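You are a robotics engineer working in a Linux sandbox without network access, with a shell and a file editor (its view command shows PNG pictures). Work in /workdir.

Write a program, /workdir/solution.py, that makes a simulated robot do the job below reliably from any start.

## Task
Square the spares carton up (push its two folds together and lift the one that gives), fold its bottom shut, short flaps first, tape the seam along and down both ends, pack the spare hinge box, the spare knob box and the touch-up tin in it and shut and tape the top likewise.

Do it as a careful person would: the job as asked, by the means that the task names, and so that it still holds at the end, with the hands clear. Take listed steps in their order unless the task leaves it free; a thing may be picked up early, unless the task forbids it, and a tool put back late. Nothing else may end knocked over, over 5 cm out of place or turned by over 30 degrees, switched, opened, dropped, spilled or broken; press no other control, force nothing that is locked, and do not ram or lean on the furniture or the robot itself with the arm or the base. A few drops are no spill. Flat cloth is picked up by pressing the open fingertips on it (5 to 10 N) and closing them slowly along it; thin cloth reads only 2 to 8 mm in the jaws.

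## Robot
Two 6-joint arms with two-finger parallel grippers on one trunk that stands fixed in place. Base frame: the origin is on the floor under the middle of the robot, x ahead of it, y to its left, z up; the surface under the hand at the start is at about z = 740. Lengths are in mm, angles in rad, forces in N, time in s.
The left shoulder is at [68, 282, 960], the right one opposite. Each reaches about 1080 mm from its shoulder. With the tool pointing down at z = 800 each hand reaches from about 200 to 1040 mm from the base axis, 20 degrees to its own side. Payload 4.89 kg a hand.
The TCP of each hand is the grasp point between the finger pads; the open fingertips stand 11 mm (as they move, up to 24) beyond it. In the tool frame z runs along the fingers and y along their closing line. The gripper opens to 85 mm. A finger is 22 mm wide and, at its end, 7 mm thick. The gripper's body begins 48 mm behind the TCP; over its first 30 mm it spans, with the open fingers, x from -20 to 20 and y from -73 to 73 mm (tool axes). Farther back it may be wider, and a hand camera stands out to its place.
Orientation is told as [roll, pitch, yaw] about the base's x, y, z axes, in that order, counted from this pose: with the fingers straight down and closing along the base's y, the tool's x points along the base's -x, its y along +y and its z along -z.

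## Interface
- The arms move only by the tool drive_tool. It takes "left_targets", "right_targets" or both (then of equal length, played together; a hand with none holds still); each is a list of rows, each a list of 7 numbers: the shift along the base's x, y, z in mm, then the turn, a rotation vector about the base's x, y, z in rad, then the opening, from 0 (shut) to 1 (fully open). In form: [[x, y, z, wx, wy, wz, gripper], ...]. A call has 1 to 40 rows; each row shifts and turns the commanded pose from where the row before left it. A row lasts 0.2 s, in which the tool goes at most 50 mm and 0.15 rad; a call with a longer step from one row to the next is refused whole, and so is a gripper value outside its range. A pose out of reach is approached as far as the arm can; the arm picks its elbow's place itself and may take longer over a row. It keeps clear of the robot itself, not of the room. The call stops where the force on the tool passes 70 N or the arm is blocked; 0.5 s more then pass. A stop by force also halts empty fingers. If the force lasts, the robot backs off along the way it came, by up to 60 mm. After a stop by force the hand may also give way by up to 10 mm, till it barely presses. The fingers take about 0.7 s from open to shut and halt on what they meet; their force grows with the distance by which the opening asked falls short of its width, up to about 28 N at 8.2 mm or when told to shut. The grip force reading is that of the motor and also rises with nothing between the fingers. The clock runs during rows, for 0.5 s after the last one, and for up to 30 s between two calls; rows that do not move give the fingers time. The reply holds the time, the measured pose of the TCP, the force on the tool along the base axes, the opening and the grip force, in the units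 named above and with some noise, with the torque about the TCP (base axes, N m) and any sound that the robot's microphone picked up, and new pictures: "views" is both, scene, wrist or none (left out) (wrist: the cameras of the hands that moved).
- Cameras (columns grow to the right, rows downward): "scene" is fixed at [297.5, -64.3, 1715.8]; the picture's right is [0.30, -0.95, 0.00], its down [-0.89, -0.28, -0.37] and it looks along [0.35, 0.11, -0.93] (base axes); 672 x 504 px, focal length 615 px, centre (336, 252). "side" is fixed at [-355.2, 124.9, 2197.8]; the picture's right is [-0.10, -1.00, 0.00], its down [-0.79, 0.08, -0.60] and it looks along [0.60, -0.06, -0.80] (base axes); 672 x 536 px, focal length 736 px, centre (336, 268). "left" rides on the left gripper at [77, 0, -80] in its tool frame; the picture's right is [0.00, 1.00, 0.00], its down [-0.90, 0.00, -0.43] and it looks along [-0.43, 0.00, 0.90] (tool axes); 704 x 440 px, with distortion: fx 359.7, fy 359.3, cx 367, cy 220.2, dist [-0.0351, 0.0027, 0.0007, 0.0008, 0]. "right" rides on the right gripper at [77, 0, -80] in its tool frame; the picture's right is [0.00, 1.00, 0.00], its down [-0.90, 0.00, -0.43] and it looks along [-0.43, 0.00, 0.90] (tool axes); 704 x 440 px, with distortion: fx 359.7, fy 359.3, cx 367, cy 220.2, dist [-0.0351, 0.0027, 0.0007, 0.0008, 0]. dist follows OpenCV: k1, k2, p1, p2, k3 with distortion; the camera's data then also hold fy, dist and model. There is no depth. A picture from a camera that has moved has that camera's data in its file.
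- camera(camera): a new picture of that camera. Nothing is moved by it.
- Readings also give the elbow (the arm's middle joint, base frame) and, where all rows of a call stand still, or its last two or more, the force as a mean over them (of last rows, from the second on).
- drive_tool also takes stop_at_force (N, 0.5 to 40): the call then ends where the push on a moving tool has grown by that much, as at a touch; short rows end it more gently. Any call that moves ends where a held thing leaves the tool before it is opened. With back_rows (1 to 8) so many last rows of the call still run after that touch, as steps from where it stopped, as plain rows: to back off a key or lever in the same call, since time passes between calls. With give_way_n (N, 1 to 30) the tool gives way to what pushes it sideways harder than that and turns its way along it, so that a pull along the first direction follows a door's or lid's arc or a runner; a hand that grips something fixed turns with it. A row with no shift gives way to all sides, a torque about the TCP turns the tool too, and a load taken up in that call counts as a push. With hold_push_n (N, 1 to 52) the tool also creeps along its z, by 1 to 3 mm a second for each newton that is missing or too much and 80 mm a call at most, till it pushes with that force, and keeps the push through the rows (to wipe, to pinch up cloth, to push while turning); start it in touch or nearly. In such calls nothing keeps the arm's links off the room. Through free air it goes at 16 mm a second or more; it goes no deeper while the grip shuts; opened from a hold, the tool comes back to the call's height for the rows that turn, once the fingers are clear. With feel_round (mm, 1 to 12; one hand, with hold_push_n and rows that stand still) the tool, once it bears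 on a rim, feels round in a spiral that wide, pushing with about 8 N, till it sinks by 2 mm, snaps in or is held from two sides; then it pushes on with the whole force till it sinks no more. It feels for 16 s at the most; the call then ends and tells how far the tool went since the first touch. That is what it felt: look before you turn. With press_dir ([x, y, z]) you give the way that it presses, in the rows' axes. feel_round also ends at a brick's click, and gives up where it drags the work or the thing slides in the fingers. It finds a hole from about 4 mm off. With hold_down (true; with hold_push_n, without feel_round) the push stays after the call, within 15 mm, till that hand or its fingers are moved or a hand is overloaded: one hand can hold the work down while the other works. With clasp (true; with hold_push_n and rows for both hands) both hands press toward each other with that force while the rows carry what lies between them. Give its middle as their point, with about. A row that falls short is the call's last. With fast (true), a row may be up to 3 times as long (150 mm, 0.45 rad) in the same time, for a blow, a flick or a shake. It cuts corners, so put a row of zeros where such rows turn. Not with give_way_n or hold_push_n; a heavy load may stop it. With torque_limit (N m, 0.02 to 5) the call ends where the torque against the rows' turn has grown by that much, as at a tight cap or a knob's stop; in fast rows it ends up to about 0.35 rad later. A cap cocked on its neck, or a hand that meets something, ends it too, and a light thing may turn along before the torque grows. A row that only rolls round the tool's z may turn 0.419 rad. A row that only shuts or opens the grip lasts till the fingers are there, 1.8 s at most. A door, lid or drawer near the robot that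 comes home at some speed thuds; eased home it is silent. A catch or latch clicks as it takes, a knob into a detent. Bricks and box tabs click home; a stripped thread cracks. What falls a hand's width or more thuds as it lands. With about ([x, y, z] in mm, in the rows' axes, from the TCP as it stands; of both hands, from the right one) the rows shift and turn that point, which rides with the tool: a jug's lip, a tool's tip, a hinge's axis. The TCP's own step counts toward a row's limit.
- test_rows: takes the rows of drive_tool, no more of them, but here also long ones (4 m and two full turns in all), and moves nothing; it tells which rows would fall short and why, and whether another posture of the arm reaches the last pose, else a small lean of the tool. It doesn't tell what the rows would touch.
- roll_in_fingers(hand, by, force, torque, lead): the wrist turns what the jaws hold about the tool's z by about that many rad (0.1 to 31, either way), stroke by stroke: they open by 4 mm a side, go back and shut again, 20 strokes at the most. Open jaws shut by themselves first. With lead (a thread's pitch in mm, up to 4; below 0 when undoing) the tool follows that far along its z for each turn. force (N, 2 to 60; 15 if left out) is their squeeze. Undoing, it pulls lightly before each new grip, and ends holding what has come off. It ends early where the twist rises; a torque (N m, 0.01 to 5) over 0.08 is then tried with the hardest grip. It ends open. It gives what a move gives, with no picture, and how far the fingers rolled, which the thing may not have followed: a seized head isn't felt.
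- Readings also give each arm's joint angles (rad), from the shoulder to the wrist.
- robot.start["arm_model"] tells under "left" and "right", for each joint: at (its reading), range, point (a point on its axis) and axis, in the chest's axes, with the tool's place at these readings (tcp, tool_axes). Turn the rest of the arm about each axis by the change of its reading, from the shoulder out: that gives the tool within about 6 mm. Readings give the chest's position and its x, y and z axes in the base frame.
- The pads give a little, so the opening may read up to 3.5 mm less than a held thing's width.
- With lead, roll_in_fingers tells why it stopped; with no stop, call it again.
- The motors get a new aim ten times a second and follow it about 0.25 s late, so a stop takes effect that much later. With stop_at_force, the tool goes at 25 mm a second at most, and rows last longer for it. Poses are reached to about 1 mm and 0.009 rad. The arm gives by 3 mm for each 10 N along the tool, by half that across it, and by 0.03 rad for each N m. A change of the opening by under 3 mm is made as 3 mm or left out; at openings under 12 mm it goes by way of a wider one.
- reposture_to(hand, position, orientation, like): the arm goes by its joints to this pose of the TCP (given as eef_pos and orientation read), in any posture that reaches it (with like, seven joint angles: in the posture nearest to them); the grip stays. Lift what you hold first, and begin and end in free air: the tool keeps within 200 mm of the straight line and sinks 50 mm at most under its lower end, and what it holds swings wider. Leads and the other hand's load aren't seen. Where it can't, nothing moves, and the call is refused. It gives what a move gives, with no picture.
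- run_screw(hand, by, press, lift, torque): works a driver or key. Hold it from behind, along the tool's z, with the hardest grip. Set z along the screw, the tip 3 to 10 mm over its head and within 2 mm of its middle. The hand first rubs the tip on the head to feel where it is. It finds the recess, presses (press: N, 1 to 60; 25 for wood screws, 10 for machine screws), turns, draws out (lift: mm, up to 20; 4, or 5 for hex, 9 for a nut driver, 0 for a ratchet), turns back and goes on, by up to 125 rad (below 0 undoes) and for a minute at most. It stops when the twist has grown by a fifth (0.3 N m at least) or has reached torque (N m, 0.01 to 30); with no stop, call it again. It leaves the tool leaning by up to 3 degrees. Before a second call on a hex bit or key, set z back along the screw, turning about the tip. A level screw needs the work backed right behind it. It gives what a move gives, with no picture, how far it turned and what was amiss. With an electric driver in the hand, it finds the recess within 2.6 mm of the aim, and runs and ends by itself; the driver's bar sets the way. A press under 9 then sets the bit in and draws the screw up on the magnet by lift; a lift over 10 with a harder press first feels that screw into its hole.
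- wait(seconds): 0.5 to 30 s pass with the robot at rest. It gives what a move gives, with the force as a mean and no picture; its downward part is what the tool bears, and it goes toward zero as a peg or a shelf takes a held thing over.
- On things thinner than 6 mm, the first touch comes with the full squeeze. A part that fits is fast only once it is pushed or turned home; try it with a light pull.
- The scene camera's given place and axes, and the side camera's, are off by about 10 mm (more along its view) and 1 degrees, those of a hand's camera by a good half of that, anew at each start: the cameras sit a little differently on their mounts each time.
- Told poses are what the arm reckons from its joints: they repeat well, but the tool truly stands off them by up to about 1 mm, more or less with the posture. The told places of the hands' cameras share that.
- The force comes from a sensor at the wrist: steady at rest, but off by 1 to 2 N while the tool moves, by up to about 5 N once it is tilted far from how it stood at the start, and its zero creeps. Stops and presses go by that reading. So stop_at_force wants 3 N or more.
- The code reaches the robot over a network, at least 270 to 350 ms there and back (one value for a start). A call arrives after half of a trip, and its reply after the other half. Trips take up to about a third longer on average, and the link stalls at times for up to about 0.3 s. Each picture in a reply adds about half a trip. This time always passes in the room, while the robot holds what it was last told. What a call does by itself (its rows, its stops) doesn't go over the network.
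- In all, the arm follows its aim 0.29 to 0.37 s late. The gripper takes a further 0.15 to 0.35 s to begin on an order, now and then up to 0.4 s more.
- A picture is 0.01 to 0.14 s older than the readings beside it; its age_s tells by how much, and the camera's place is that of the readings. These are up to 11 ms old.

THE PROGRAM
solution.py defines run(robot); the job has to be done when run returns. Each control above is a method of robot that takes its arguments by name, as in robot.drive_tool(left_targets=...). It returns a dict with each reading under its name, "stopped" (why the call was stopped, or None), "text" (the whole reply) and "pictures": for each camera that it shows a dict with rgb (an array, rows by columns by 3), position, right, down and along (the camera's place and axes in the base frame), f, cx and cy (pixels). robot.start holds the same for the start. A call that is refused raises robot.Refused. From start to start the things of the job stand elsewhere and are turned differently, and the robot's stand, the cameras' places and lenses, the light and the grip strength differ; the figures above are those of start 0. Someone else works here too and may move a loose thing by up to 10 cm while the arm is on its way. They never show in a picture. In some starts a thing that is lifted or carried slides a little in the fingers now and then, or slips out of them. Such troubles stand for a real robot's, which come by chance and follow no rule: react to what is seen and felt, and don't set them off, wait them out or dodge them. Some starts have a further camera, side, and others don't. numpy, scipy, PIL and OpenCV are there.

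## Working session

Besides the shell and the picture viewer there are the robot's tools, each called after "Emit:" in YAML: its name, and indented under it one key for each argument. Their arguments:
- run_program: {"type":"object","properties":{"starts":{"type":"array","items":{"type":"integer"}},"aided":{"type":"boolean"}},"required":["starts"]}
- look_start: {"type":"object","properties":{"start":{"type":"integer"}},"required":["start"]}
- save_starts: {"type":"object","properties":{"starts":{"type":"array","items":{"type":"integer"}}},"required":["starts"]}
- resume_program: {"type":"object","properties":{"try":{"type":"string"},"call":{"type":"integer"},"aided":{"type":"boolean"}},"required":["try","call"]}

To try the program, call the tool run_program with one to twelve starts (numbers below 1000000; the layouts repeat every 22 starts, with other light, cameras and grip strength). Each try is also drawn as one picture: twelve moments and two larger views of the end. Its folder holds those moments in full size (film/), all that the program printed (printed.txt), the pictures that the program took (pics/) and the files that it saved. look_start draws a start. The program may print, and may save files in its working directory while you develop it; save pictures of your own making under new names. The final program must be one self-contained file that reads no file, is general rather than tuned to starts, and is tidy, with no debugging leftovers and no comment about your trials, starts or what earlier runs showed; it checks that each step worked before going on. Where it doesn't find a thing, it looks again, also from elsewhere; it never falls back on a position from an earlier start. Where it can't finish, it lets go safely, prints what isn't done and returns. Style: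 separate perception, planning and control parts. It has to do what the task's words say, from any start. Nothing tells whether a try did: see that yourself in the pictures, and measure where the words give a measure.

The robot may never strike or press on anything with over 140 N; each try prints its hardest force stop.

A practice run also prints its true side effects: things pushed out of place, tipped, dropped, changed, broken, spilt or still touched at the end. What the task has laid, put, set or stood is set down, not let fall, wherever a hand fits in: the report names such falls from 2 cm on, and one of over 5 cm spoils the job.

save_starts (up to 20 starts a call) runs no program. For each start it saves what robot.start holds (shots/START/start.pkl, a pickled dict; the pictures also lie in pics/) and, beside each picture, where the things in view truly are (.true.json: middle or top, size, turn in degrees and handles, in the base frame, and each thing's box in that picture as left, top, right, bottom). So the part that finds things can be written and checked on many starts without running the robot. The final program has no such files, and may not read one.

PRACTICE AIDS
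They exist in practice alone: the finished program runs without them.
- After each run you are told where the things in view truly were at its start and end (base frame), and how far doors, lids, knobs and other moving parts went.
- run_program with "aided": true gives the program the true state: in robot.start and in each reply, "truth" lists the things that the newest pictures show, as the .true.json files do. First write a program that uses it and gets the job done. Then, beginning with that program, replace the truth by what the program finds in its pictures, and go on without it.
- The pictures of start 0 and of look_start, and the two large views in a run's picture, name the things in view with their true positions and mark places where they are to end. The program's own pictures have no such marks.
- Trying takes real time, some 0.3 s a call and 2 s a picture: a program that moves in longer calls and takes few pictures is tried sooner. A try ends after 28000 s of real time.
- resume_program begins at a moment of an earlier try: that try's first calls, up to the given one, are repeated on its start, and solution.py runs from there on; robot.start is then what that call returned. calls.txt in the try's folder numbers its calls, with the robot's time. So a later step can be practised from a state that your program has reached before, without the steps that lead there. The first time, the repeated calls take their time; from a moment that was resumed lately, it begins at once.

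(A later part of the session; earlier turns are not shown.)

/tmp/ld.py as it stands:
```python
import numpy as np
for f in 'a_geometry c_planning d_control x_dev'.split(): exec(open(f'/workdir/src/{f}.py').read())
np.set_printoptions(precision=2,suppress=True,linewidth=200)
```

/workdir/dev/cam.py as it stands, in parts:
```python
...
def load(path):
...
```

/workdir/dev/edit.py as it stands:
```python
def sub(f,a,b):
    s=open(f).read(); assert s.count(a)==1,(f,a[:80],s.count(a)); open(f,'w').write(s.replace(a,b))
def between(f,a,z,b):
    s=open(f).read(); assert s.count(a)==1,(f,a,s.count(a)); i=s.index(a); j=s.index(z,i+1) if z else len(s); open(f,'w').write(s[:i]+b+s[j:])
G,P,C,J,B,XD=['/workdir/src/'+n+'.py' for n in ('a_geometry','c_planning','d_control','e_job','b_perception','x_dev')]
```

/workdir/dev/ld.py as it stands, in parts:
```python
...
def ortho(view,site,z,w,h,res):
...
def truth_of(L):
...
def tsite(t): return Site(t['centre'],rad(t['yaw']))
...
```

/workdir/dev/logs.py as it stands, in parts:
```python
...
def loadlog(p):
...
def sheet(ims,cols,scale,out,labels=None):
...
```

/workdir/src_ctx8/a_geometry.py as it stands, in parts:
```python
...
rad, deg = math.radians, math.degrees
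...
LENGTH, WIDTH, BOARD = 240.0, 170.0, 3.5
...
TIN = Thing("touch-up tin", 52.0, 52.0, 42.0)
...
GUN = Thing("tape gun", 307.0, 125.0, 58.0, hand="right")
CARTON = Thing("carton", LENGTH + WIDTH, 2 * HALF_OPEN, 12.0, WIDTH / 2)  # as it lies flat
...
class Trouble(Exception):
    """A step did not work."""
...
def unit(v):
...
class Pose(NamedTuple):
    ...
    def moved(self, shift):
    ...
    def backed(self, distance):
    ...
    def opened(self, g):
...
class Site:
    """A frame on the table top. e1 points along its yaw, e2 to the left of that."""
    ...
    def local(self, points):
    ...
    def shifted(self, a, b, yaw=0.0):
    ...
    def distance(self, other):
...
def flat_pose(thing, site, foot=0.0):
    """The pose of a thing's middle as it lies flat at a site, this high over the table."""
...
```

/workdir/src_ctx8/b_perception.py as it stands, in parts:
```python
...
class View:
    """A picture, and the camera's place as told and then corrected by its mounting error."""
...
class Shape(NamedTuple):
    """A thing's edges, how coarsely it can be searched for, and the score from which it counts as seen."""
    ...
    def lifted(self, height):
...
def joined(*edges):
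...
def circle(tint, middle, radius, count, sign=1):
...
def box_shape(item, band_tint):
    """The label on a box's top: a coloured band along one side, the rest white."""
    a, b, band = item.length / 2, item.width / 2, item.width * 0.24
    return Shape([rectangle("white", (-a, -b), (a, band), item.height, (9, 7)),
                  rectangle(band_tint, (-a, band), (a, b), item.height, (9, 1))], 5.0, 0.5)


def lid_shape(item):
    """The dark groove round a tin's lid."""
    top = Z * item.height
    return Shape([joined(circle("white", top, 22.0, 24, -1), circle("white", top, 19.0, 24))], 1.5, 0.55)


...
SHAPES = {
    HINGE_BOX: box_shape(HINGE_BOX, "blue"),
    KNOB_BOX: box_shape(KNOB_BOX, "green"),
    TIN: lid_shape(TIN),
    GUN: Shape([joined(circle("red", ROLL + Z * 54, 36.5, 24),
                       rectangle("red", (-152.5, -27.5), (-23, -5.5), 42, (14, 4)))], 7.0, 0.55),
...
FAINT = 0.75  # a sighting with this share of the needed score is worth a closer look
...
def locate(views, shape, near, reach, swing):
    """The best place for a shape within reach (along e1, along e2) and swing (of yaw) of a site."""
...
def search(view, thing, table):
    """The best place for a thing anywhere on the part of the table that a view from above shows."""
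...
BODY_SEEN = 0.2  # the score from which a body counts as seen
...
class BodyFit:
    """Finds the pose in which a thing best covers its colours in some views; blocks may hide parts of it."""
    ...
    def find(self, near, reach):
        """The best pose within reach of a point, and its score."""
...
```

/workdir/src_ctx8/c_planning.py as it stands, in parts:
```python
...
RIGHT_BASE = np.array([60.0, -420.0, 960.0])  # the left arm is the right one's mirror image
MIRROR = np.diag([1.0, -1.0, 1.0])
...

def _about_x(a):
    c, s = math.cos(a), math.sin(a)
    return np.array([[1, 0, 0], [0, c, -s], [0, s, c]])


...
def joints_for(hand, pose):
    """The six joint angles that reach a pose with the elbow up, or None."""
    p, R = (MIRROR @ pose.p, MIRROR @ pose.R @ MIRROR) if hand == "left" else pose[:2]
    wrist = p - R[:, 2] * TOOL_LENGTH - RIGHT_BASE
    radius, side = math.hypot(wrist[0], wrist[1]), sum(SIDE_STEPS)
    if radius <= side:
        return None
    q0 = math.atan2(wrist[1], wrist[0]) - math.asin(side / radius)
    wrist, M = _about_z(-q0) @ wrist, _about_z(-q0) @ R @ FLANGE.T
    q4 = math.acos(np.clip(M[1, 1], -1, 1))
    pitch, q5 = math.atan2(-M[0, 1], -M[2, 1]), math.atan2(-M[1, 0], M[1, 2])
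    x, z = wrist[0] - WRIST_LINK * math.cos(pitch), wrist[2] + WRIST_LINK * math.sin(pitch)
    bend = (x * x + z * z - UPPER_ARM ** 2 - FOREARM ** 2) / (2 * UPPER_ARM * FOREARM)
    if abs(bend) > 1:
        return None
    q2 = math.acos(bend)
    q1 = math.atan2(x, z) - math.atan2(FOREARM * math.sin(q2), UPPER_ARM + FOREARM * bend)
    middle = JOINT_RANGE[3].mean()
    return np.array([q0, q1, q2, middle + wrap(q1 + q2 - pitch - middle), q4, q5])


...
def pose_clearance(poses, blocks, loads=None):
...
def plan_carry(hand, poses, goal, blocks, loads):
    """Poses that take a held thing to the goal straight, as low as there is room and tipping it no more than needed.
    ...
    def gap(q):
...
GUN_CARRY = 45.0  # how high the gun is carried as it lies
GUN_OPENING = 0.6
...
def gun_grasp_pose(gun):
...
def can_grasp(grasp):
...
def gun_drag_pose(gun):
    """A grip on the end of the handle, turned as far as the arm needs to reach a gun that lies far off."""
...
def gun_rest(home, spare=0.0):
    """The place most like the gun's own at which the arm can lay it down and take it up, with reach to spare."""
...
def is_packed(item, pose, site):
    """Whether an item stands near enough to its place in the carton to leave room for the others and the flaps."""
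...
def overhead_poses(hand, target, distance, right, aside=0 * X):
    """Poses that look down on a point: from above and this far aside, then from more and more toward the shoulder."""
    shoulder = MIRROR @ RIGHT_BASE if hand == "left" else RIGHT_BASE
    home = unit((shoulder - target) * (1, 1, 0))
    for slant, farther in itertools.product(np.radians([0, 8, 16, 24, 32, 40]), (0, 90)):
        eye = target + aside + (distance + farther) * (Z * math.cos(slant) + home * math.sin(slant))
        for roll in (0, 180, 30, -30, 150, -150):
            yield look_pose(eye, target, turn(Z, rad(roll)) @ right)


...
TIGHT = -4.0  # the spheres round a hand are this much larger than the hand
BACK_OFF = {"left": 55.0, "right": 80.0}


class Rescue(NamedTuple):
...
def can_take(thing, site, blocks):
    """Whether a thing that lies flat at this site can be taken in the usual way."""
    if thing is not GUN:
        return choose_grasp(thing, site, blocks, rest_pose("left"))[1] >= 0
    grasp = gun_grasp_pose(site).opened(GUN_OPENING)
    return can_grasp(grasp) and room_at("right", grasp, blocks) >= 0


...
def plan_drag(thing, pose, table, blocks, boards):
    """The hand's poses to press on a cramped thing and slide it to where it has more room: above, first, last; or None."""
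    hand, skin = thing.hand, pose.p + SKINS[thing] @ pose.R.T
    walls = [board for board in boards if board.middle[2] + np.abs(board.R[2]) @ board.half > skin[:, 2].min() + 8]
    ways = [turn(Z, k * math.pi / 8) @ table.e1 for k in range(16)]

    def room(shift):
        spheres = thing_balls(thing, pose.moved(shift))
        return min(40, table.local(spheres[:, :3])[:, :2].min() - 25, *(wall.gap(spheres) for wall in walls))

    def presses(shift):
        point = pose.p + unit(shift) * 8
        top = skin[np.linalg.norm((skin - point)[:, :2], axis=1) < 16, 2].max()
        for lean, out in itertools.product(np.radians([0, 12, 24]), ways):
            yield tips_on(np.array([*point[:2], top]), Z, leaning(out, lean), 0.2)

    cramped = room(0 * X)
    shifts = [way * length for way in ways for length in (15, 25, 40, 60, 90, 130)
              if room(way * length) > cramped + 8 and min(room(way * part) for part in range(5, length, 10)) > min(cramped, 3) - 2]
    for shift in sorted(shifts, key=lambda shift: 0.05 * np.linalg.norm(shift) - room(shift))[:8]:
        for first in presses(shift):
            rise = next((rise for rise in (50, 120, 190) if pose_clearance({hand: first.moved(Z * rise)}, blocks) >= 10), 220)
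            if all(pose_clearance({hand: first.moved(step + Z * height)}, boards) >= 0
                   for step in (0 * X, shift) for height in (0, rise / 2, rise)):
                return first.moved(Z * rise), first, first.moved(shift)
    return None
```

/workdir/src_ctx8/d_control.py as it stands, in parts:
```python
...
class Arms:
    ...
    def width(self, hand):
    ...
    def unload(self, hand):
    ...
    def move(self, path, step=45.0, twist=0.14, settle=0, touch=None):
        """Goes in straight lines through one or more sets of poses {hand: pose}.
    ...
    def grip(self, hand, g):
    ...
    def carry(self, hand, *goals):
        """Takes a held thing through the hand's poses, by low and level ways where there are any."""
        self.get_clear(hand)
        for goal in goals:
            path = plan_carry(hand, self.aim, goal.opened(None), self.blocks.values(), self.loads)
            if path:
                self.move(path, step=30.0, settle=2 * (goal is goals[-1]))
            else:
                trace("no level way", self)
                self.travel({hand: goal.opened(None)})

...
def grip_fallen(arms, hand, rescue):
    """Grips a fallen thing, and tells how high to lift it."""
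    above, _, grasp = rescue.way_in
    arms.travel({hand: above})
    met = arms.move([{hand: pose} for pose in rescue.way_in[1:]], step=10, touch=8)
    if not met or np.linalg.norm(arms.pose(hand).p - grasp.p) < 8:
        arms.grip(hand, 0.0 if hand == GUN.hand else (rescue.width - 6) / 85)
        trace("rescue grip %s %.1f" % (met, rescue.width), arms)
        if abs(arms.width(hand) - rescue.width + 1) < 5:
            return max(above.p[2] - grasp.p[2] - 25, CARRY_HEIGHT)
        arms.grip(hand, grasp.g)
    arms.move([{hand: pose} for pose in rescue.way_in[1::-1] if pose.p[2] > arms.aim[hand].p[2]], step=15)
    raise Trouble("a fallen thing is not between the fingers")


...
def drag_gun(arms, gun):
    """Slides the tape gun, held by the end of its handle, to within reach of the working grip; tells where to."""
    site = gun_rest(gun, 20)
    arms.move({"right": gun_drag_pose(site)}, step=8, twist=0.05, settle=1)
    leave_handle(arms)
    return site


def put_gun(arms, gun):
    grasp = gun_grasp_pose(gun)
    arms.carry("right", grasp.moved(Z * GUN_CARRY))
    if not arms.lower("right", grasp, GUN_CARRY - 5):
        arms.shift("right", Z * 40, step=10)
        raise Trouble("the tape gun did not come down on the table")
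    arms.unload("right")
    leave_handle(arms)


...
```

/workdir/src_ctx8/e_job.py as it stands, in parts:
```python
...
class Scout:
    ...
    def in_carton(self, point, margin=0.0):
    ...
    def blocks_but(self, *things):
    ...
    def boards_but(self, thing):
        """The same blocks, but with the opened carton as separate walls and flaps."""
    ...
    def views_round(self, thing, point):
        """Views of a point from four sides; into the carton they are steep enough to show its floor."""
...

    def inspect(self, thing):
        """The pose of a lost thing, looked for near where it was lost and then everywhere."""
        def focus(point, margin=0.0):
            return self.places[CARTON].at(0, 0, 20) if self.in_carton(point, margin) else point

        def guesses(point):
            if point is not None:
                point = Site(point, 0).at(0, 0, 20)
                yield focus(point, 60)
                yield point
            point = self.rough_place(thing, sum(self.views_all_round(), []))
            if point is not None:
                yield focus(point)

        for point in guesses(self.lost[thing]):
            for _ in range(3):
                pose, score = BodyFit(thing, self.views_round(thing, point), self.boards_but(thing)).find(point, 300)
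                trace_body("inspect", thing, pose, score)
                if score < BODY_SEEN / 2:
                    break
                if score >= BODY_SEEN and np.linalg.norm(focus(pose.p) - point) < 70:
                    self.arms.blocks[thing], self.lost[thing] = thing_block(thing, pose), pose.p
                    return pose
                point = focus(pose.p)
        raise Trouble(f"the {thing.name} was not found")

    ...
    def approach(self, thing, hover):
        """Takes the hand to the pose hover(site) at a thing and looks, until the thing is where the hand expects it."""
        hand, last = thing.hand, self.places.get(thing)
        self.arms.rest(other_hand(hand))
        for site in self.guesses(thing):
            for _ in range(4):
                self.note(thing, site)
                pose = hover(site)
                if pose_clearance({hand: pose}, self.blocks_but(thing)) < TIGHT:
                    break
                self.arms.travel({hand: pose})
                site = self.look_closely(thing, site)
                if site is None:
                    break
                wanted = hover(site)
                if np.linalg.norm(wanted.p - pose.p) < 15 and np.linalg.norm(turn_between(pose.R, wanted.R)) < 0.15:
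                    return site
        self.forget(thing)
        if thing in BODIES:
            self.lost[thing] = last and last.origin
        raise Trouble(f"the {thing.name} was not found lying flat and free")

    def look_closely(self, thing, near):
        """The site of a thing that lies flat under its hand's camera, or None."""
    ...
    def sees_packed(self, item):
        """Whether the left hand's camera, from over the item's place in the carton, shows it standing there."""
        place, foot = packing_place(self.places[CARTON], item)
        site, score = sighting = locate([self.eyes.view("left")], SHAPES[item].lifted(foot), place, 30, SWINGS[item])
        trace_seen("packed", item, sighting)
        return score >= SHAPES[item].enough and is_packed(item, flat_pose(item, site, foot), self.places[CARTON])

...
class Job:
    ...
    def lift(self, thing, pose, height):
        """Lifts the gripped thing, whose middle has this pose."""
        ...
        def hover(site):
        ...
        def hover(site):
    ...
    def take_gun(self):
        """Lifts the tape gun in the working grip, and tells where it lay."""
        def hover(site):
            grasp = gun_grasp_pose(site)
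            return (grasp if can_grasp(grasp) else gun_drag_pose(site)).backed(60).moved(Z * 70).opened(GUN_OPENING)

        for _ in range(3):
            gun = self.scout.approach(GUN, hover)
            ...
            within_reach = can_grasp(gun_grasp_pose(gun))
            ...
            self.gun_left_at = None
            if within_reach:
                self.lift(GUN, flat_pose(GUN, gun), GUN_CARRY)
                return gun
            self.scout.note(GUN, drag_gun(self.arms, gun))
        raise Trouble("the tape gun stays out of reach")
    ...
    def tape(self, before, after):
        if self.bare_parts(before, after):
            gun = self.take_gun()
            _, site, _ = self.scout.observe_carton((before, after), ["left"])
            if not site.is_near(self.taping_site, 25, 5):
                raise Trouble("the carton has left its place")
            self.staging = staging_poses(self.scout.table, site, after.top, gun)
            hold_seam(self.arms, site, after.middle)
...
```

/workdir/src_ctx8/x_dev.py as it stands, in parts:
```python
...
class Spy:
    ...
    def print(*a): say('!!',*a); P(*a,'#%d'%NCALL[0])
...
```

```bash
cd /workdir && sed -n '/^def clasp_poses/,/^def packing_place/p' src/c_planning.py | tail -n +10; cat dev/lay.py; cat /tmp/t8.py; ls runs/049_start157 runs/049_start157/film; grep -n "^24[0-4]\b\|^ *24[0-4] " runs/049_start157/calls.txt | cut -c1-200
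```

```text
def flap_tips(crease, out, angle, radius, lean, g, gap=0.0):
    """Fingertips on the outside of a flap that is bent inward by this many degrees from upright."""
    along = Z * math.cos(rad(angle)) - out * math.sin(rad(angle))
    normal = out * math.cos(rad(angle)) + Z * math.sin(rad(angle))
    return tips_on(crease + along * radius + normal * (BOARD + gap), normal, leaning(out, lean), g)


OVERBEND = 168.0  # degrees


def short_flap_poses(site, middle, angle, gap=0.0):
    """Both hands on the short flaps; middle is the height of the middle of the walls."""
    lean = rad(np.interp(angle, [120, 170], [25, 0]))
    return {hand: flap_tips(site.at(sign * LENGTH / 2, 0, middle + SHORT_CREASE), site.e1 * sign,
                            angle, 55, lean, 0.6, gap) for hand, sign in ENDS}


def long_flap_poses(site, middle, angle, gap=0.0):
    """Both hands on the faces of the long flaps, in line with each other."""
    return {hand: flap_tips(site.at(0, sign * WIDTH / 2, middle + LONG_CREASE), site.e2 * sign,
                            angle, 58, rad(25), 1.0, gap) for hand, sign in SIDES}


def seam_hold_pose(site, middle, gap=0.0):
    """The left hand's fingers, one on each long flap, near the left end."""
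    return tips_on(site.at(-70, 0, middle + HALF_SHUT + gap), Z, leaning(-site.e1, rad(45)), 0.8)


def side_hold_pose(site, middle, gap=0.0):
    """The left hand's fingers on the far long flap, out of the tape gun's way."""
    out = site.e2 * math.cos(rad(35)) - site.e1 * math.sin(rad(35))
    return tips_on(site.at(0, 68, middle + HALF_SHUT + gap), Z, leaning(out, rad(38)), 0.15)


GUN_SLANT = rad(48)  # the hand leans back over the handle, which then rests against the palm
GUN_IN_TOOL = axes(-Z * math.cos(GUN_SLANT) + X * math.sin(GUN_SLANT), X).T
GUN_GRIP = Pose(HANDLE, GUN_IN_TOOL.T)  # the hand's pose, from the gun's middle
GUN_LOAD = thing_balls(GUN, GUN_GRIP.inverse())
GUN_CARRY = 45.0  # how high the gun is carried as it lies
GUN_OPENING = 0.6
GUN_SPARE_PLACE = (750, 140)  # on the table, where it has room however far it sticks out of the hand
TILT_FIRST, TILT_LAST = 70.0, -10.0  # degrees, at the end wall where the tape begins and where it ends
TAPE_LEG = 66.0


def gun_grasp_pose(gun):
    return flat_pose(GUN, gun).then(GUN_GRIP)


def holds_gun_level(hand):
    return angle_between(hand.R @ GUN_IN_TOOL[:, 2], Z) < 0.3


def can_grasp(grasp):
    return reaches("right", grasp, grasp.backed(90), grasp.moved(Z * 90), margin=0.25)


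def gun_drag_pose(gun):
    """A grip on the end of the handle, turned as far as the arm needs to reach a gun that lies far off."""
    butt = gun.shifted(-120, HANDLE[1])
    for yaw in (0, -5, 5, -10, 10, -15, 15, -20, -25):
        pose = Pose(butt.at(0, 0, GUN.height / 2), butt.shifted(0, 0, rad(yaw)).R @ GUN_IN_TOOL.T)
        if can_grasp(pose):
            return pose
    raise Trouble("the tape gun is out of reach")


def gun_rest(home, spare=0.0):
    """The place most like the gun's own at which the arm can lay it down and take it up, with reach to spare."""
    toward = unit((RIGHT_BASE - home.origin) * (1, 1, 0))
    for share in np.arange(0, 3, 0.05):
        for sign in (-1, 1):
            site = Site(home.origin + toward * 50 * share, home.yaw + sign * rad(26) * share)
            if can_grasp(gun_grasp_pose(site)):
                return Site(site.origin + toward * spare, site.yaw)
    raise Trouble("the tape gun's place is out of reach")


class Station(NamedTuple):
    """A place of the roller's middle (along the carton, height), the way off the card there, and the gun's tilt."""
    place: np.ndarray
    normal: np.ndarray
    tilt: float


def seam_stations(top):
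    """The roller's way in parts: up the right end and onto the top, along it, over its left edge, and down that end."""
    end = LENGTH / 2 + BOARD

    def station(along, height, degrees, tilt):
        normal = np.array([math.cos(rad(degrees)), math.sin(rad(degrees))])
        return Station(np.array([along, height]) + normal * ROLLER_RADIUS, normal, tilt)

    leg, corner = np.linspace(top - TAPE_LEG, top - 6, 6), (20, 45, 70, 90)
    first = ([station(end, height, 0, TILT_FIRST) for height in leg]
             + [station(end - 1, top - 1, angle, TILT_FIRST) for angle in corner]
             + [station(along, top, 90, TILT_FIRST) for along in (112, 98, 80, 60)])
    second = [station(along, top, 90, np.interp(along, [-10, 50], [TILT_LAST, TILT_FIRST]))
              for along in (50, 38, 26, 14, 2, -10, -28, -46, -64, -82, -98, -112)]
    return (first, second, [station(1 - end, top - 1, 180 - angle, TILT_LAST) for angle in corner[::-1]],
            [station(-end, height, 180, TILT_LAST) for height in leg[::-1]])


def taping_pose(site, along, height, tilt):
    """The right hand's pose with the gun upright over the seam and its roller's middle at this place."""
    slope = rad(50 + tilt)
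    nose = site.e1 * math.cos(slope) - Z * math.sin(slope)
    back = site.e1 * math.sin(slope) + Z * math.cos(slope)
    gun = np.column_stack([nose, back, np.cross(nose, back)])
    return Pose(site.at(along, 0, height) + gun @ (HANDLE - ROLLER), gun @ GUN_IN_TOOL.T, 0.0)


def staging_poses(table, site, top, gun):
    """Beside the carton's right end: the gun as it lay at its site, then upright at the last and at the first tilt."""
    place = taping_pose(site, LENGTH / 2 + BOARD + 45, max(top - TAPE_LEG, 90), TILT_FIRST).p
    flat = Pose(table.at(table.local(place)[0], 100, GUN.height / 2 + GUN_CARRY), gun_grasp_pose(gun).R)
    return [flat] + [Pose(place, taping_pose(site, 0, 0, tilt).R) for tilt in (TILT_LAST, TILT_FIRST)]


HOVER = 80.0  # how high over its grasp the hand looks at an item
CARRY_HEIGHT = 55.0
OVER_FLAPS = 220.0


def item_grasp_pose(place, item, height=0.0):
    """From above across the item's width; place.e1 runs along its length, on the camera's side.

    A box is taken off its middle and the tin with a leaning wrist, so that the hand fits between the long flaps.
    """
    aside, depth, lean = (0, 2, rad(19)) if item is TIN else (10, 13, 0.0)
    return Pose(place.at(aside, 0, item.height - depth + height), leaning(place.e1, lean))


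def item_opening(item):
    return (item.width + 14) / 85


def choose_grasp(item, site, blocks, hand_now):
    """The way round to take an item that leaves the hand most room for the least turning, and that room."""
    yaws = np.arange(12) * math.pi / 6 if item is TIN else (site.yaw, site.yaw + math.pi)

    def room(place):
        grasp = item_grasp_pose(place, item).opened(item_opening(item))
        return min(25, *(pose_clearance({"left": grasp.moved(Z * height)}, blocks) for height in (0, HOVER)))

    place = max((Site(site.origin, yaw) for yaw in yaws),
                key=lambda place: room(place) - np.linalg.norm(turn_between(hand_now.R, item_grasp_pose(place, item).R)))
    return place, room(place)


def packing_place(site, item):
exec(open('/workdir/dev/ld.py').read())
import json,glob,time
def truth(k):
    T={}
    for kk in (k+22,k):
      for f in glob.glob(f'/workdir/shots/{kk}/**/*.true.json',recursive=True):
        d=json.load(open(f)); d=d if isinstance(d,list) else d.get('things') or list(d.values())[0]
        for t in d: T[t['name']]=t
    return T
GP=json.load(open('/workdir/gunpos.json'))
def layout(k):
    T=truth(k); g=T.get('red tape gun') or dict(centre=GP[str(k)],yaw=55)
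    table=Site(Site(g['centre'],rad(-45)).at(-820,-207),rad(-45)); return T,table,tsite(g)
class FakeRobot:
    class Refused(Exception): pass
    def __init__(s):
        s.P={h:rest_pose(h).opened(1.0) for h in HANDS}; s.start=s.reply(); s.rows=0; s.top=0
    def reply(s,stopped=None):
        r=dict(stopped=stopped,time_s=0,pictures={})
        for h,p in s.P.items(): r.update({h+'_eef_pos':p.p,h+'_orientation':Rotation.from_matrix(p.R@TOOL_DOWN.T).as_euler('xyz'),h+'_width':85*p.g+12,h+'_contact_force':np.zeros(3)})
        return r
    def drive_tool(s,**k):
        for h in HANDS:
            for r in k.get(h+'_targets',[]):
                p=s.P[h]; s.P[h]=Pose(p.p+r[:3],turn_by(r[3:6])@p.R,r[6]); s.rows+=1; s.top=max(s.top,s.P[h].p[2]-740)
                assert np.linalg.norm(r[:3])<=50 and np.linalg.norm(r[3:6])<=.15
        return s.reply()
    def put(s,arms,**poses):
        s.P.update(poses); arms.reply=s.reply(); arms.aim.update(poses)
    def stat(s):
        x='%d/%.0f'%(s.rows,s.top); s.rows=s.top=0; return x
def trace(tag,arms,truth=False):
    if tag.startswith('no level'): print('<NOLEVEL>',end='')
    if tag.startswith("clear"): print("<"+tag+">",end="")
exec(open('/workdir/dev/lay.py').read())
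import sys
rng=np.random.default_rng(1)
def desc(thing,pose,r,table):
    if not r: return 'NONE'
    g=pose.inverse().then(r.way_in[-1]); rest=r.release.then(g.inverse())
    return 'lean%.0f w%.0f -> %s up%s lean%.0f'%(deg(angle_between(r.way_in[-1].R[:,2],-Z)),r.width,table.local(rest.p)[:2].astype(int),np.round(rest.R[2],1)+0,deg(angle_between(r.release.R[:,2],-Z))),rest
def chain(thing,pose,sc,r,arms,gun):
    out=''
    for k in range(4):
        t0=time.time(); near=gun_rest(gun) if thing is GUN else site_under(pose); bl=sc.blocks_but(thing)
        res=next(filter(None,(plan_rescue(thing,pose,spare_spots(thing,sc.table,near,bl),bl,sc.boards_but(thing),m) for m in (1,2,3))),None)
        if not res: return out+' NONE %.0fs'%(time.time()-t0)
        d,rest=desc(thing,pose,res,sc.table); h=thing.hand; g=res.way_in[-1]
        r.put(arms,left=rest_pose('left').opened(1),right=rest_pose('right').opened(1)); r.put(arms,**{h:g.moved(Z*max(res.way_in[0].p[2]-g.p[2]-25,55))})
        arms.loads[h]=thing_balls(thing,g.inverse().then(pose))
        try: arms.carry(h,res.release.moved(Z*70))
        except Trouble as e: d+=' TROUBLE %s'%e
        del arms.loads[h]; out+=' | '+d+' '+r.stat()+' %.0fs'%(time.time()-t0)
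        if rest.R[2,2]>0.7: return out
        pose=rest
    return out+' LOOP'
for k in map(int,sys.argv[1:]):
    T,table,gun=layout(k); r=FakeRobot(); arms=Arms(r); sc=Scout(arms,None); sc.set_table(table); A,Bs=choose_sites(table)
    sc.places[CARTON]=Bs; sc.carton_form=UPRIGHT_OPEN; arms.blocks[CARTON]=carton_block(Bs,UPRIGHT_OPEN); s_c=table.local(Bs.origin)[0]
    for name,up in (('flat',Z),('flip',-Z),('flip',-Z),('E3',GUN_STANDING),('E3',GUN_STANDING),('E1',unit((.117,.99,0))),('E2',unit((.33,-.94,0)))):
        R=turn(Z,rng.uniform(0,6.28))@turn_onto(up,Z); xy=(rng.uniform(s_c+270,800),rng.uniform(120,200)); pose=Pose(table.at(*xy,under_middle(GUN,R)),R)
        print(k,name,np.int_(xy),chain(GUN,pose,sc,r,arms,gun))
    for thing,up,inside in ((HINGE_BOX,Y,0),(HINGE_BOX,-Z,0),(KNOB_BOX,X,0),(TIN,X,0),(TIN,-Z,0),(HINGE_BOX,Z,1),(HINGE_BOX,Y,1),(KNOB_BOX,-Z,1),(TIN,X,1),(TIN,X,1),(TIN,Z,1)):
        R=turn(Z,rng.uniform(0,6.28))@turn_onto(up+1e-4,Z); ext=np.abs(SKINS[thing]@R.T@Bs.R).max(axis=0)
        p=Bs.at(rng.uniform(-1,1)*(120-ext[0]),rng.uniform(-1,1)*(85-ext[1]),3.5) if inside else table.at(rng.uniform(70,s_c+50),rng.uniform(290,310))
        pose=Pose(p+Z*under_middle(thing,R),R)
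        print(k,thing.name[-9:],up,'in' if inside else 'out',Bs.local(p)[:2].astype(int),chain(thing,pose,sc,r,arms,gun))
runs/049_start157:
calls.txt
film
film.png
log.pkl
out.txt
pics
printed.txt
solution.py
states.pkl

runs/049_start157/film:
00_0s.png
01_36s.png
02_75s.png
03_135s.png
04_197s.png
05_289s.png
06_405s.png
07_565s.png
08_787s.png
09_919s.png
10_1078s.png
11_1227s.png
240:240 754.1 s drive_tool
241:241 756.6 s drive_tool
242:242 760.0 s drive_tool
243:243 762.4 s drive_tool
244:244 762.7 s camera
```

```bash
cd /workdir && ls runs/*/log.pkl | sed 's/runs.//; s/_.*//' | uniq -c | tr '\n' ' '; cat > /tmp/t10.py <<'E'
exec(open('/workdir/dev/ld.py').read())
import glob,os,sys
top=Z*TIN.height
g=[circle("white", top, 22.0, 24, -1), circle("white", top, 19.0, 24)]
V={'groove':Shape([joined(*g)],1.5,.55),'+rim':Shape([joined(*g,circle("white",top,25.5,24))],1.5,.55),'+rim+disc':Shape([joined(*g,circle("white",top,25.5,24),circle("white",top,11.5,12))],1.5,.55)}
pos={k:[] for k in V}; neg={k:[] for k in V}; ims=[]
for p in sorted(glob.glob('runs/04[0-9]_start*/log.pkl')):
    try: L=pickle.load(open(p,'rb'))
    except Exception: continue
    for e in L:
        if e['tag'] in('close touch-up tin','close spare knob box'):
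            t=[t for t in e['truth'] if t['name']==e['tag'][6:]]
            if not t or t[0]['tilt']>3: continue
            e['pic']['rgb']=cv2.imdecode(e['pic']['png'],1)[:,:,::-1].copy()
            v=View(e['cam'],e['pic'],e['error']); s=tsite(t[0])
            for k,S in V.items():
                if 'tin' in e['tag']: r=locate([v],S,s,8,0); pos[k].append(r.score)
                elif len(neg[k])<40:
                    r=locate([v],S,s,60,0); tin=[t for t in e['truth'] if 'tin' in t['name']]
                    if not tin or tsite(tin[0]).distance(r.site)>10: neg[k].append(r.score)
            if 'tin' in e['tag']: ims.append((pos['groove'][-1],ortho(v,s,42,160,160,.4)))
for k in V: print(k,np.sort(pos[k])[:10],np.median(pos[k]),np.sort(neg[k])[-8:])
sheet([i for _,i in sorted(ims,key=lambda x:x[0])[:18]],6,1.0,'v/a.png')
E
time python3 /tmp/t10.py
```

```text
      8 038       1 039       3 041       6 042       1 043       6 044       1 046       8 047      10 049 groove [0.59 0.61 0.61 0.63 0.64 0.65 0.65 0.66 0.67 0.67] 0.7154490053653717 [0.41 0.42 0.43 0.44 0.44 0.45 0.46 0.54]
+rim [0.63 0.63 0.63 0.63 0.65 0.65 0.66 0.68 0.68 0.68] 0.7722407877445221 [0.3  0.32 0.32 0.32 0.32 0.32 0.33 0.34]
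+rim+disc [0.51 0.54 0.54 0.55 0.56 0.57 0.57 0.57 0.57 0.58] 0.5989019274711609 [0.28 0.28 0.28 0.29 0.29 0.29 0.3  0.31]
real	0m21.606s
user	0m19.251s
sys	0m1.431s
```

```bash
cd /workdir && cat > /tmp/e1.py <<'E'
exec(open('/workdir/dev/edit.py').read())
sub(B,'''    """The dark groove round a tin's lid."""
    top = Z * item.height
    return Shape([joined(circle("white", top, 22.0, 24, -1), circle("white", top, 19.0, 24))], 1.5, 0.55)''',
'''    """A tin's rim, and the dark groove round its lid."""
    top = Z * item.height
    return Shape([joined(circle("white", top, 25.5, 24), circle("white", top, 22.0, 24, -1),
                         circle("white", top, 19.0, 24))], 1.5, 0.47)''')
sub(B,'(9, 1))], 5.0, 0.5)','(9, 1))], 5.0, 0.48)')
sub(J,'''                pose, score = BodyFit(thing, self.views_round(thing, point), self.boards_but(thing)).find(point, 300)
''','''                pose, score = self.fit_near(thing, point)
''')
sub(J,'''    def inspect(self, thing):
''','''    def fit_near(self, thing, point):
        """The pose of a thing that best fits the views from round a point, and its score."""
        views = self.views_round(thing, point)
        pose, score = BodyFit(thing, views, self.boards_but(thing)).find(point, 300)
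        if score < BODY_SEEN and thing is TIN and self.in_carton(point):  # there only its lid may show
            for view in views:
                lid = locate([view], SHAPES[TIN].lifted(BOARD), self.places[CARTON], (100, 65), 0)
                if lid.score >= max(score, SHAPES[TIN].enough):
                    pose, score = flat_pose(TIN, lid.site, BOARD), lid.score
        return pose, score

    def inspect(self, thing):
''')
sub(J,'''        return score >= SHAPES[item].enough and is_packed(''','''        return score >= FAINT * SHAPES[item].enough and is_packed(''')
sub(C,'if abs(arms.width(hand) - rescue.width + 1) < 5:','if abs(arms.width(hand) - rescue.width) < 6:')
sub(C,'''        raise Trouble("the tape gun did not come down on the table")
    arms.unload("right")''','''        raise Trouble("the tape gun did not come down on the table")
    if arms.aim["right"].p[2] > grasp.p[2] + 8:  # it hangs askew, and swings level as the hand goes on down
        arms.move({"right": grasp}, step=4, touch=15)
    arms.unload("right")''')
E
python3 /tmp/e1.py; cat > /tmp/t11.py <<'E'
exec(open('/workdir/dev/ld.py').read())
for s in (160,169,170):
    L=loadlog(f'runs/049_start{s}/log.pkl'); site=None; n=0
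    for i,e in enumerate(L):
        if e.get('tag')=='carton': site=Site(*e['site'])
        if e['tag']=='inspect touch-up tin' and n<3:
            n+=1; T=truth_of(L[:i+1]); t=tsite(T['touch-up tin']); out=''
            for f in L[i-3:i+1]:
                r=locate([View(f['cam'],f['pic'],f['error'])],SHAPES[TIN].lifted(BOARD),site,(100,65),0); out+=' | %.2f d%.0f'%(r.score,r.site.distance(t))
            print(s,e['n'],out)
# survey
import glob
pos=[];neg=[]
for p in sorted(glob.glob('runs/04[0-9]_start*/log.pkl')):
    L=pickle.load(open(p,'rb'))
    st=pickle.load(open(p.replace('log','states'),'rb'))
    if 1 not in st: continue
    table=Site(*st[1]['table']); errs={k:np.array(v) for k,v in st[1]['err'].items()}
    F=[e for e in L if e['n']<=st[1]['n'] and e['cam']=='left']; T=truth_of([e for e in L if e['n']<=st[1]['n']]); t=tsite(T['touch-up tin'])
    rs=[]
    for e in F[2:5]:
        e['pic']['rgb']=cv2.imdecode(e['pic']['png'],1)[:,:,::-1].copy()
        r=search(View('left',e['pic'],errs['left']),TIN,table); rs.append((r.score,r.site.distance(t)))
    pos.append(max([s for s,d in rs if d<15],default=0)); neg.append(max([s for s,d in rs if d>=15],default=0))
print(np.sort(pos),np.sort(neg))
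E
time python3 /tmp/t11.py
```

```text
Traceback (most recent call last):
  File "/tmp/t11.py", line 9, in <module>
    r=locate([View(f['cam'],f['pic'],f['error'])],SHAPES[TIN].lifted(BOARD),site,(100,65),0); out+=' | %.2f d%.0f'%(r.score,r.site.distance(t))
  File "b_perception", line 327, in locate
AttributeError: 'NoneType' object has no attribute 'R'

real	0m2.937s
user	0m2.644s
sys	0m0.342s
```

```bash
cd /workdir && sed -i "s/if e\['tag'\]=='inspect touch-up tin' and n<3:/if e['tag']=='inspect touch-up tin' and n<3 and e['n']>360+(s==169)*90:/" /tmp/t11.py && time python3 /tmp/t11.py
```

```text
160 377  | 0.67 d1 | 0.60 d2 | 0.75 d1 | 0.77 d0
160 385  | 0.76 d0 | 0.34 d2 | 0.70 d1 | 0.67 d1
160 425  | 0.70 d0 | 0.60 d2 | 0.75 d1 | 0.76 d0
169 461  | 0.50 d1 | 0.60 d2 | 0.79 d1 | 0.70 d1
169 469  | 0.58 d1 | 0.26 d77 | 0.74 d1 | 0.70 d1
169 502  | 0.02 d78 | 0.00 d146 | 0.05 d114 | 0.00 d146
170 379  | 0.80 d1 | 0.65 d2 | 0.79 d2 | 0.80 d1
170 387  | 0.76 d0 | 0.27 d101 | 0.75 d2 | 0.72 d1
170 428  | 0.78 d1 | 0.65 d2 | 0.80 d2 | 0.74 d2
[0.   0.   0.   0.   0.21 0.23 0.57 0.6  0.6  0.61 0.64 0.64 0.65 0.66 0.67 0.69 0.7  0.71 0.72 0.73 0.74 0.74 0.76 0.76 0.76 0.77 0.78 0.78 0.78 0.79 0.79 0.8  0.8 ] [0.   0.   0.13 0.14 0.14 0.14 0.15 0.16 0.16 0.16 0.16 0.17 0.17 0.17 0.18 0.18 0.19 0.2  0.21 0.21 0.22 0.23 0.23 0.24 0.26 0.26 0.27 0.28 0.29 0.29 0.32 0.32 0.32]
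real	1m38.681s
user	1m38.418s
sys	0m5.031s
```

```bash
cd /workdir && grep "survey touch.* s0.[234]" runs/04*/out.txt | cut -c1-150; grep -c "right hand): the held thing left" runs/04[2-9]*/out.txt | tr '\n' ' ' | sed 's/runs.//g; s/.out.txt//g'; echo; cat /tmp/t6.py
```

```text
runs/041_start9/out.txt:  survey touch-up tin [587.1 -25.1] -45 s0.48 err [ 1.  -0.5] 0.0 z21 t0
runs/042_start63/out.txt:  survey touch-up tin [1117.  -365.5] -45 s0.29 err [476.4  99.5] 0.0 z21 t0
runs/044_start63/out.txt:  survey touch-up tin [1117.5 -365.3] -45 s0.31 err [476.6 100. ] 0.0 z21 t0
042_start12:0 042_start3:1 042_start44:1 042_start61:0 042_start63:0 042_start65:0 043_start61:0 044_start100:0 044_start101:0 044_start3:0 044_start44:0 044_start63:0 044_start65:4 046_start65:0 047_start102:0 047_start103:0 047_start104:0 047_start106:0 047_start108:0 047_start110:0 047_start111:1 047_start112:1 049_start157:2 049_start158:0 049_start159:0 049_start160:0 049_start161:1 049_start162:0 049_start164:0 049_start169:0 049_start170:0 049_start172:1 
exec(open('/workdir/dev/lay.py').read())
import sys
for k in map(int,sys.argv[1:]):
    T,table,gun=layout(k); r=FakeRobot(); arms=Arms(r); sc=Scout(arms,None); sc.set_table(table); A,Bs=choose_sites(table)
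    if "carton leaflet" in T: arms.blocks.update(leaflet_blocks(tsite(T["carton leaflet"]),(6,8)))
    print(k,'s_c%.0f'%table.local(Bs.origin)[0],end=' ')
    its=[i for i in ITEMS if i.name in T]
    for i in its: sc.note(i,tsite(T[i.name]))
    sc.note(GUN,gun); t0=time.time()
    try:
        for i in sorted(its,key=lambda i:-table.local(sc.places[i].origin)[1]):
            place,room=choose_grasp(i,sc.places[i],sc.blocks_but(i),arms.aim['left']); g=item_grasp_pose(place,i).opened(.55)
            r.put(arms,left=g.moved(Z*CARRY_HEIGHT)); arms.loads['left']=thing_balls(i,g.inverse().then(flat_pose(i,place))); sc.forget(i)
            pl=parking_place(table,i,sc.blocks_but(i))
            arms.carry('left',item_grasp_pose(table.shifted(PARKING_LANE,LANE_END,math.pi),i,CARRY_HEIGHT),item_grasp_pose(pl,i,CARRY_HEIGHT)); sc.note(i,pl); print(r.stat(),end=' ')
        print('| pack',end=' '); sc.places[CARTON]=Bs; arms.blocks[CARTON]=carton_block(Bs,UPRIGHT_OPEN)
        for i in its:
            place,room=choose_grasp(i,sc.places[i],sc.blocks_but(i),end_view_poses('left',Bs,UPRIGHT_OPEN).__next__()); g=item_grasp_pose(place,i).opened(.55)
            r.put(arms,left=g.moved(Z*CARRY_HEIGHT)); arms.loads['left']=thing_balls(i,g.inverse().then(flat_pose(i,place))); sc.forget(i)
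            arms.carry('left',*packing_way(table,Bs,i,arms.aim['left'])[0]); print(r.stat(),end=' ')
        del arms.loads['left']; print('| gun %.0f'%pose_clearance({'right':staging_poses(table,Bs,190,gun_rest(gun))[0].opened(0)},list(furniture(table).values()),{'right':GUN_LOAD}),end=' '); sc.forget(GUN)
        for form,after in ((UPTURNED_FOLDED,UPTURNED_SHUT),(UPRIGHT_FOLDED,UPRIGHT_SHUT)):
            arms.blocks[CARTON]=carton_block(Bs,form); rest=gun_rest(gun,0 if can_grasp(gun_grasp_pose(gun)) else 20)
            r.put(arms,right=gun_grasp_pose(rest).moved(Z*GUN_CARRY).opened(0),left=seam_hold_pose(Bs,form.middle)); arms.loads['right']=GUN_LOAD
            st=staging_poses(table,Bs,after.top,rest)
            for j,p in enumerate(st): (arms.travel({"right":p}) if j else arms.carry("right",p)); print(r.stat(),end=' ')
            arms.blocks[CARTON]=carton_block(Bs,after)
            r.put(arms,right=taping_pose(Bs,-160,after.top+70,5),left=side_hold_pose(Bs,form.middle,30).backed(60))
            for j,p in enumerate((*st[1::-1],gun_grasp_pose(gun_rest(gun)).moved(Z*GUN_CARRY))): (arms.travel({"right":p}) if j==1 else arms.carry("right",p)); print(r.stat(),end=' ')
            print(';',end=' ')
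    except Trouble as e: print('TROUBLE',e,end='')
    print('%.0fs'%(time.time()-t0))
```

```bash
cd /workdir && cat > /tmp/e2.py <<'E'
exec(open('/workdir/dev/edit.py').read())
sub(P,'''def staging_poses(table, site, top, gun):
    """Beside the carton's right end: the gun as it lay at its site, then upright at the last and at the first tilt."""''',
'''def staging_poses(table, site, top):
    """Beside the carton's right end: the gun level with its nose to the back, then upright at the last and first tilt."""''')
sub(P,'''GUN.height / 2 + GUN_CARRY), gun_grasp_pose(gun).R)''','''GUN.height / 2 + GUN_CARRY),
                gun_grasp_pose(table.shifted(0, 0, rad(100))).R)''')
sub(J,'''            gun = self.take_gun()
''','''            self.take_gun()
''')
sub(J,'staging_poses(self.scout.table, site, after.top, gun)','staging_poses(self.scout.table, site, after.top)')
sub(J,'"""Lifts the tape gun in the working grip, and tells where it lay."""','"""Lifts the tape gun in the working grip."""')
sub(J,'''                self.lift(GUN, flat_pose(GUN, gun), GUN_CARRY)
                return gun
''','''                self.lift(GUN, flat_pose(GUN, gun), GUN_CARRY)
                return
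''')
sub(J,'''                pose = hover(site)
                if pose_clearance({hand: pose}, self.blocks_but(thing)) < TIGHT:
                    break
''','''                pose = hover(site)
                if pose is None or pose_clearance({hand: pose}, self.blocks_but(thing)) < TIGHT:
                    break
''')
sub(J,'''                site = self.look_closely(thing, site)
                if site is None:
                    break
                wanted = hover(site)
''','''                site = self.look_closely(thing, site)
                wanted = site and hover(site)
                if wanted is None:
                    break
''')
sub(J,'''        """Takes the hand to the pose hover(site) at a thing and looks, until the thing is where the hand expects it."""''',
'''        """Takes the hand to the pose hover(site) at a thing and looks, until the thing is where the hand expects it.

        hover gives None for a site that is out of reach.
        """''')
sub(J,'''            grasp = gun_grasp_pose(site)
            return (grasp if can_grasp(grasp) else gun_drag_pose(site)).backed(60).moved(Z * 70).opened(GUN_OPENING)
''','''            grasp = gun_grasp_pose(site) if can_grasp(gun_grasp_pose(site)) else gun_drag_pose(site)
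            return grasp and grasp.backed(60).moved(Z * 70).opened(GUN_OPENING)
''')
sub(P,'''    """A grip on the end of the handle, turned as far as the arm needs to reach a gun that lies far off."""''',
'''    """A grip on the end of the handle, turned as far as the arm needs to reach a gun that lies far off; or None."""''')
sub(P,'''    raise Trouble("the tape gun is out of reach")
''','''    return None
''')
sub(C,'''    site = gun_rest(gun, 20)
    arms.move({"right": gun_drag_pose(site)}, step=8, twist=0.05, settle=1)
''','''    site = gun_rest(gun, 20)
    arms.move({"right": gun_drag_pose(site) or arms.aim["right"]}, step=8, twist=0.05, settle=1)
''')
sub(P,'''        return min(40, table.local(spheres[:, :3])[:, :2].min() - 25, *(wall.gap(spheres) for wall in walls))''',
'''        reach = EASY_REACH - np.linalg.norm((pose.p + shift - arm_base(hand))[:2])
        return min(40, reach / 2, table.local(spheres[:, :3])[:, :2].min() - 25, *(wall.gap(spheres) for wall in walls))''')
sub(P,'np.radians([0, 12, 24]), ways)','np.radians([0, 12, 24, 36, 48]), ways)')
sub(P,'''BACK_OFF = {"left": 55.0, "right": 80.0}
''','''BACK_OFF = {"left": 55.0, "right": 80.0}
EASY_REACH = 870.0  # from an arm's base; within it the hand can point straight down
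''')
sub(P,'''    shoulder = MIRROR @ RIGHT_BASE if hand == "left" else RIGHT_BASE
    home = unit((shoulder - target) * (1, 1, 0))''','''    home = unit((arm_base(hand) - target) * (1, 1, 0))''')
sub(P,'''def _about_x(a):''','''def arm_base(hand):
    return MIRROR @ RIGHT_BASE if hand == "left" else RIGHT_BASE


def _about_x(a):''')
sub(P,'to press on a cramped thing and slide it to where it has more room: above, first, last; or None.','to press on a cramped or far thing and slide it to a better place: above, first, last; or None.')
sub(C,'''        for goal in goals:
            path = plan_carry(''','''        for goal in goals:
            if pose_clearance({hand: goal.opened(self.aim[hand].g)}, self.blocks.values(), self.loads) < -20:
                raise Trouble("there is no room where a held thing is to go")
            path = plan_carry(''')
E
python3 /tmp/e2.py; sed -i 's/staging_poses(table,Bs,190,gun_rest(gun))/staging_poses(table,Bs,190)/; s/staging_poses(table,Bs,after.top,rest)/staging_poses(table,Bs,after.top)/' /tmp/t6.py; (python3 /tmp/t6.py 0 1 2 3 4 5 6 7 8 9 10 > /tmp/o1 2>&1 & python3 /tmp/t6.py 11 12 13 14 15 16 17 18 19 20 21 > /tmp/o2 2>&1; wait); cat /tmp/o1 /tmp/o2 | cut -c1-250
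```

```text
0 s_c360 26/82 22/95 27/82 | pack 39/247 42/247 36/260 | gun 45 12/74 37/279 15/279 29/442 37/272 12/74 ; 12/74 37/324 21/324 24/360 37/324 12/74 ; 1s
1 s_c360 27/95 25/82 22/82 | pack 40/247 43/247 38/260 | gun 45 12/74 52/279 17/279 29/442 52/271 12/74 ; 12/74 52/324 19/324 24/360 52/324 12/74 ; 1s
2 s_c300 38/82 20/95 21/82 | pack 39/247 42/247 36/260 | gun 45 14/74 47/279 16/279 29/442 47/271 14/74 ; 14/74 47/324 22/324 24/360 47/324 14/74 ; 1s
3 s_c260 27/95 22/82 27/82 | pack 46/247 41/247 46/260 | gun 45 15/74 47/279 16/279 29/442 47/270 15/74 ; 15/74 47/324 18/324 24/360 47/324 15/74 ; 1s
4 s_c260 27/95 22/82 23/82 | pack 41/247 44/247 46/260 | gun 45 15/74 47/279 16/279 29/442 47/270 15/74 ; 15/74 47/324 18/324 24/360 47/324 15/74 ; 1s
5 s_c260 27/95 22/82 28/82 | pack 39/247 37/247 39/260 | gun 45 15/74 47/279 17/279 29/442 47/271 15/74 ; 15/74 47/324 19/324 24/360 47/324 15/74 ; 1s
6 s_c180 22/82 28/95 22/82 | pack 39/247 47/247 36/260 | gun 45 18/74 38/279 14/279 29/442 38/272 18/74 ; 18/74 38/324 17/324 24/360 38/324 18/74 ; 1s
7 s_c320 27/95 43/82 25/82 | pack 39/247 37/247 39/260 | gun 45 13/74 37/279 15/279 29/442 37/272 13/74 ; 13/74 37/324 18/324 24/360 37/324 13/74 ; 1s
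8 s_c260 32/82 23/82 24/95 | pack 44/247 42/247 33/260 | gun 45 15/74 37/279 15/279 29/442 37/272 15/74 ; 15/74 37/324 18/324 24/360 37/324 15/74 ; 1s
9 s_c240 33/82 23/95 23/82 | pack 39/247 42/247 36/260 | gun 45 16/74 47/279 16/279 29/442 47/271 16/74 ; 16/74 47/324 22/324 24/360 47/324 16/74 ; 1s
10 s_c300 27/95 36/82 24/82 | pack 39/247 37/247 39/260 | gun 45 14/74 47/279 16/279 29/442 47/271 14/74 ; 14/74 47/324 19/324 24/360 47/324 14/74 ; 1s
11 s_c340 27/95 28/82 24/82 | pack 39/247 37/247 39/260 | gun 45 12/74 47/279 16/279 29/442 47/271 12/74 ; 12/74 47/324 19/324 24/360 47/324 12/74 ; 1s
12 s_c180 31/95 20/82 25/82 | pack 44/247 39/247 39/260 | gun 45 17/74 37/279 14/279 29/442 37/272 17/74 ; 17/74 37/324 20/324 24/360 37/324 17/74 ; 1s
13 s_c280 34/82 23/95 24/82 | pack 39/247 42/247 36/260 | gun 45 14/74 37/279 16/279 29/442 37/272 14/74 ; 14/74 37/324 21/324 24/360 37/324 14/74 ; 1s
14 s_c260 23/82 22/95 22/82 | pack 39/247 42/247 36/260 | gun 45 15/74 37/279 15/279 29/442 37/272 15/74 ; 15/74 37/324 21/324 24/360 37/324 15/74 ; 1s
15 s_c180 <clear [200]>53/282 22/82 21/95 | pack 47/247 44/247 33/260 | gun 45 17/74 37/279 15/279 29/442 37/272 18/74 ; 17/74 37/324 18/324 24/360 37/324 18/74 ; 1s
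16 s_c180 <clear [100]>32/195 21/82 22/82 | pack 39/247 42/247 39/260 | gun 45 17/74 47/279 16/279 29/442 47/271 17/74 ; 17/74 47/324 22/324 24/360 47/324 17/74 ; 1s
17 s_c180 27/95 45/82 25/82 | pack 39/247 42/247 39/260 | gun 45 17/74 37/279 15/279 29/442 37/272 18/74 ; 17/74 37/324 17/324 24/360 37/324 18/74 ; 1s
18 s_c180 23/82 25/82 25/95 | pack 47/247 44/247 33/260 | gun 45 17/74 37/279 15/279 29/442 37/272 17/74 ; 17/74 37/324 18/324 24/360 37/324 17/74 ; 1s
19 s_c180 31/95 22/82 23/82 | pack 39/247 42/247 39/260 | gun 45 17/74 37/279 15/279 29/442 37/272 17/74 ; 17/74 37/324 17/324 24/360 37/324 17/74 ; 1s
20 s_c300 23/95 31/82 24/82 | pack 39/247 37/247 39/260 | gun 45 14/74 47/279 17/279 29/442 47/271 14/74 ; 14/74 47/324 19/324 24/360 47/324 14/74 ; 1s
21 s_c260 27/95 20/82 26/82 | pack 39/247 37/247 39/260 | gun 45 15/74 37/279 15/279 29/442 37/272 15/74 ; 15/74 37/324 18/324 24/360 37/324 15/74 ; 1s
```

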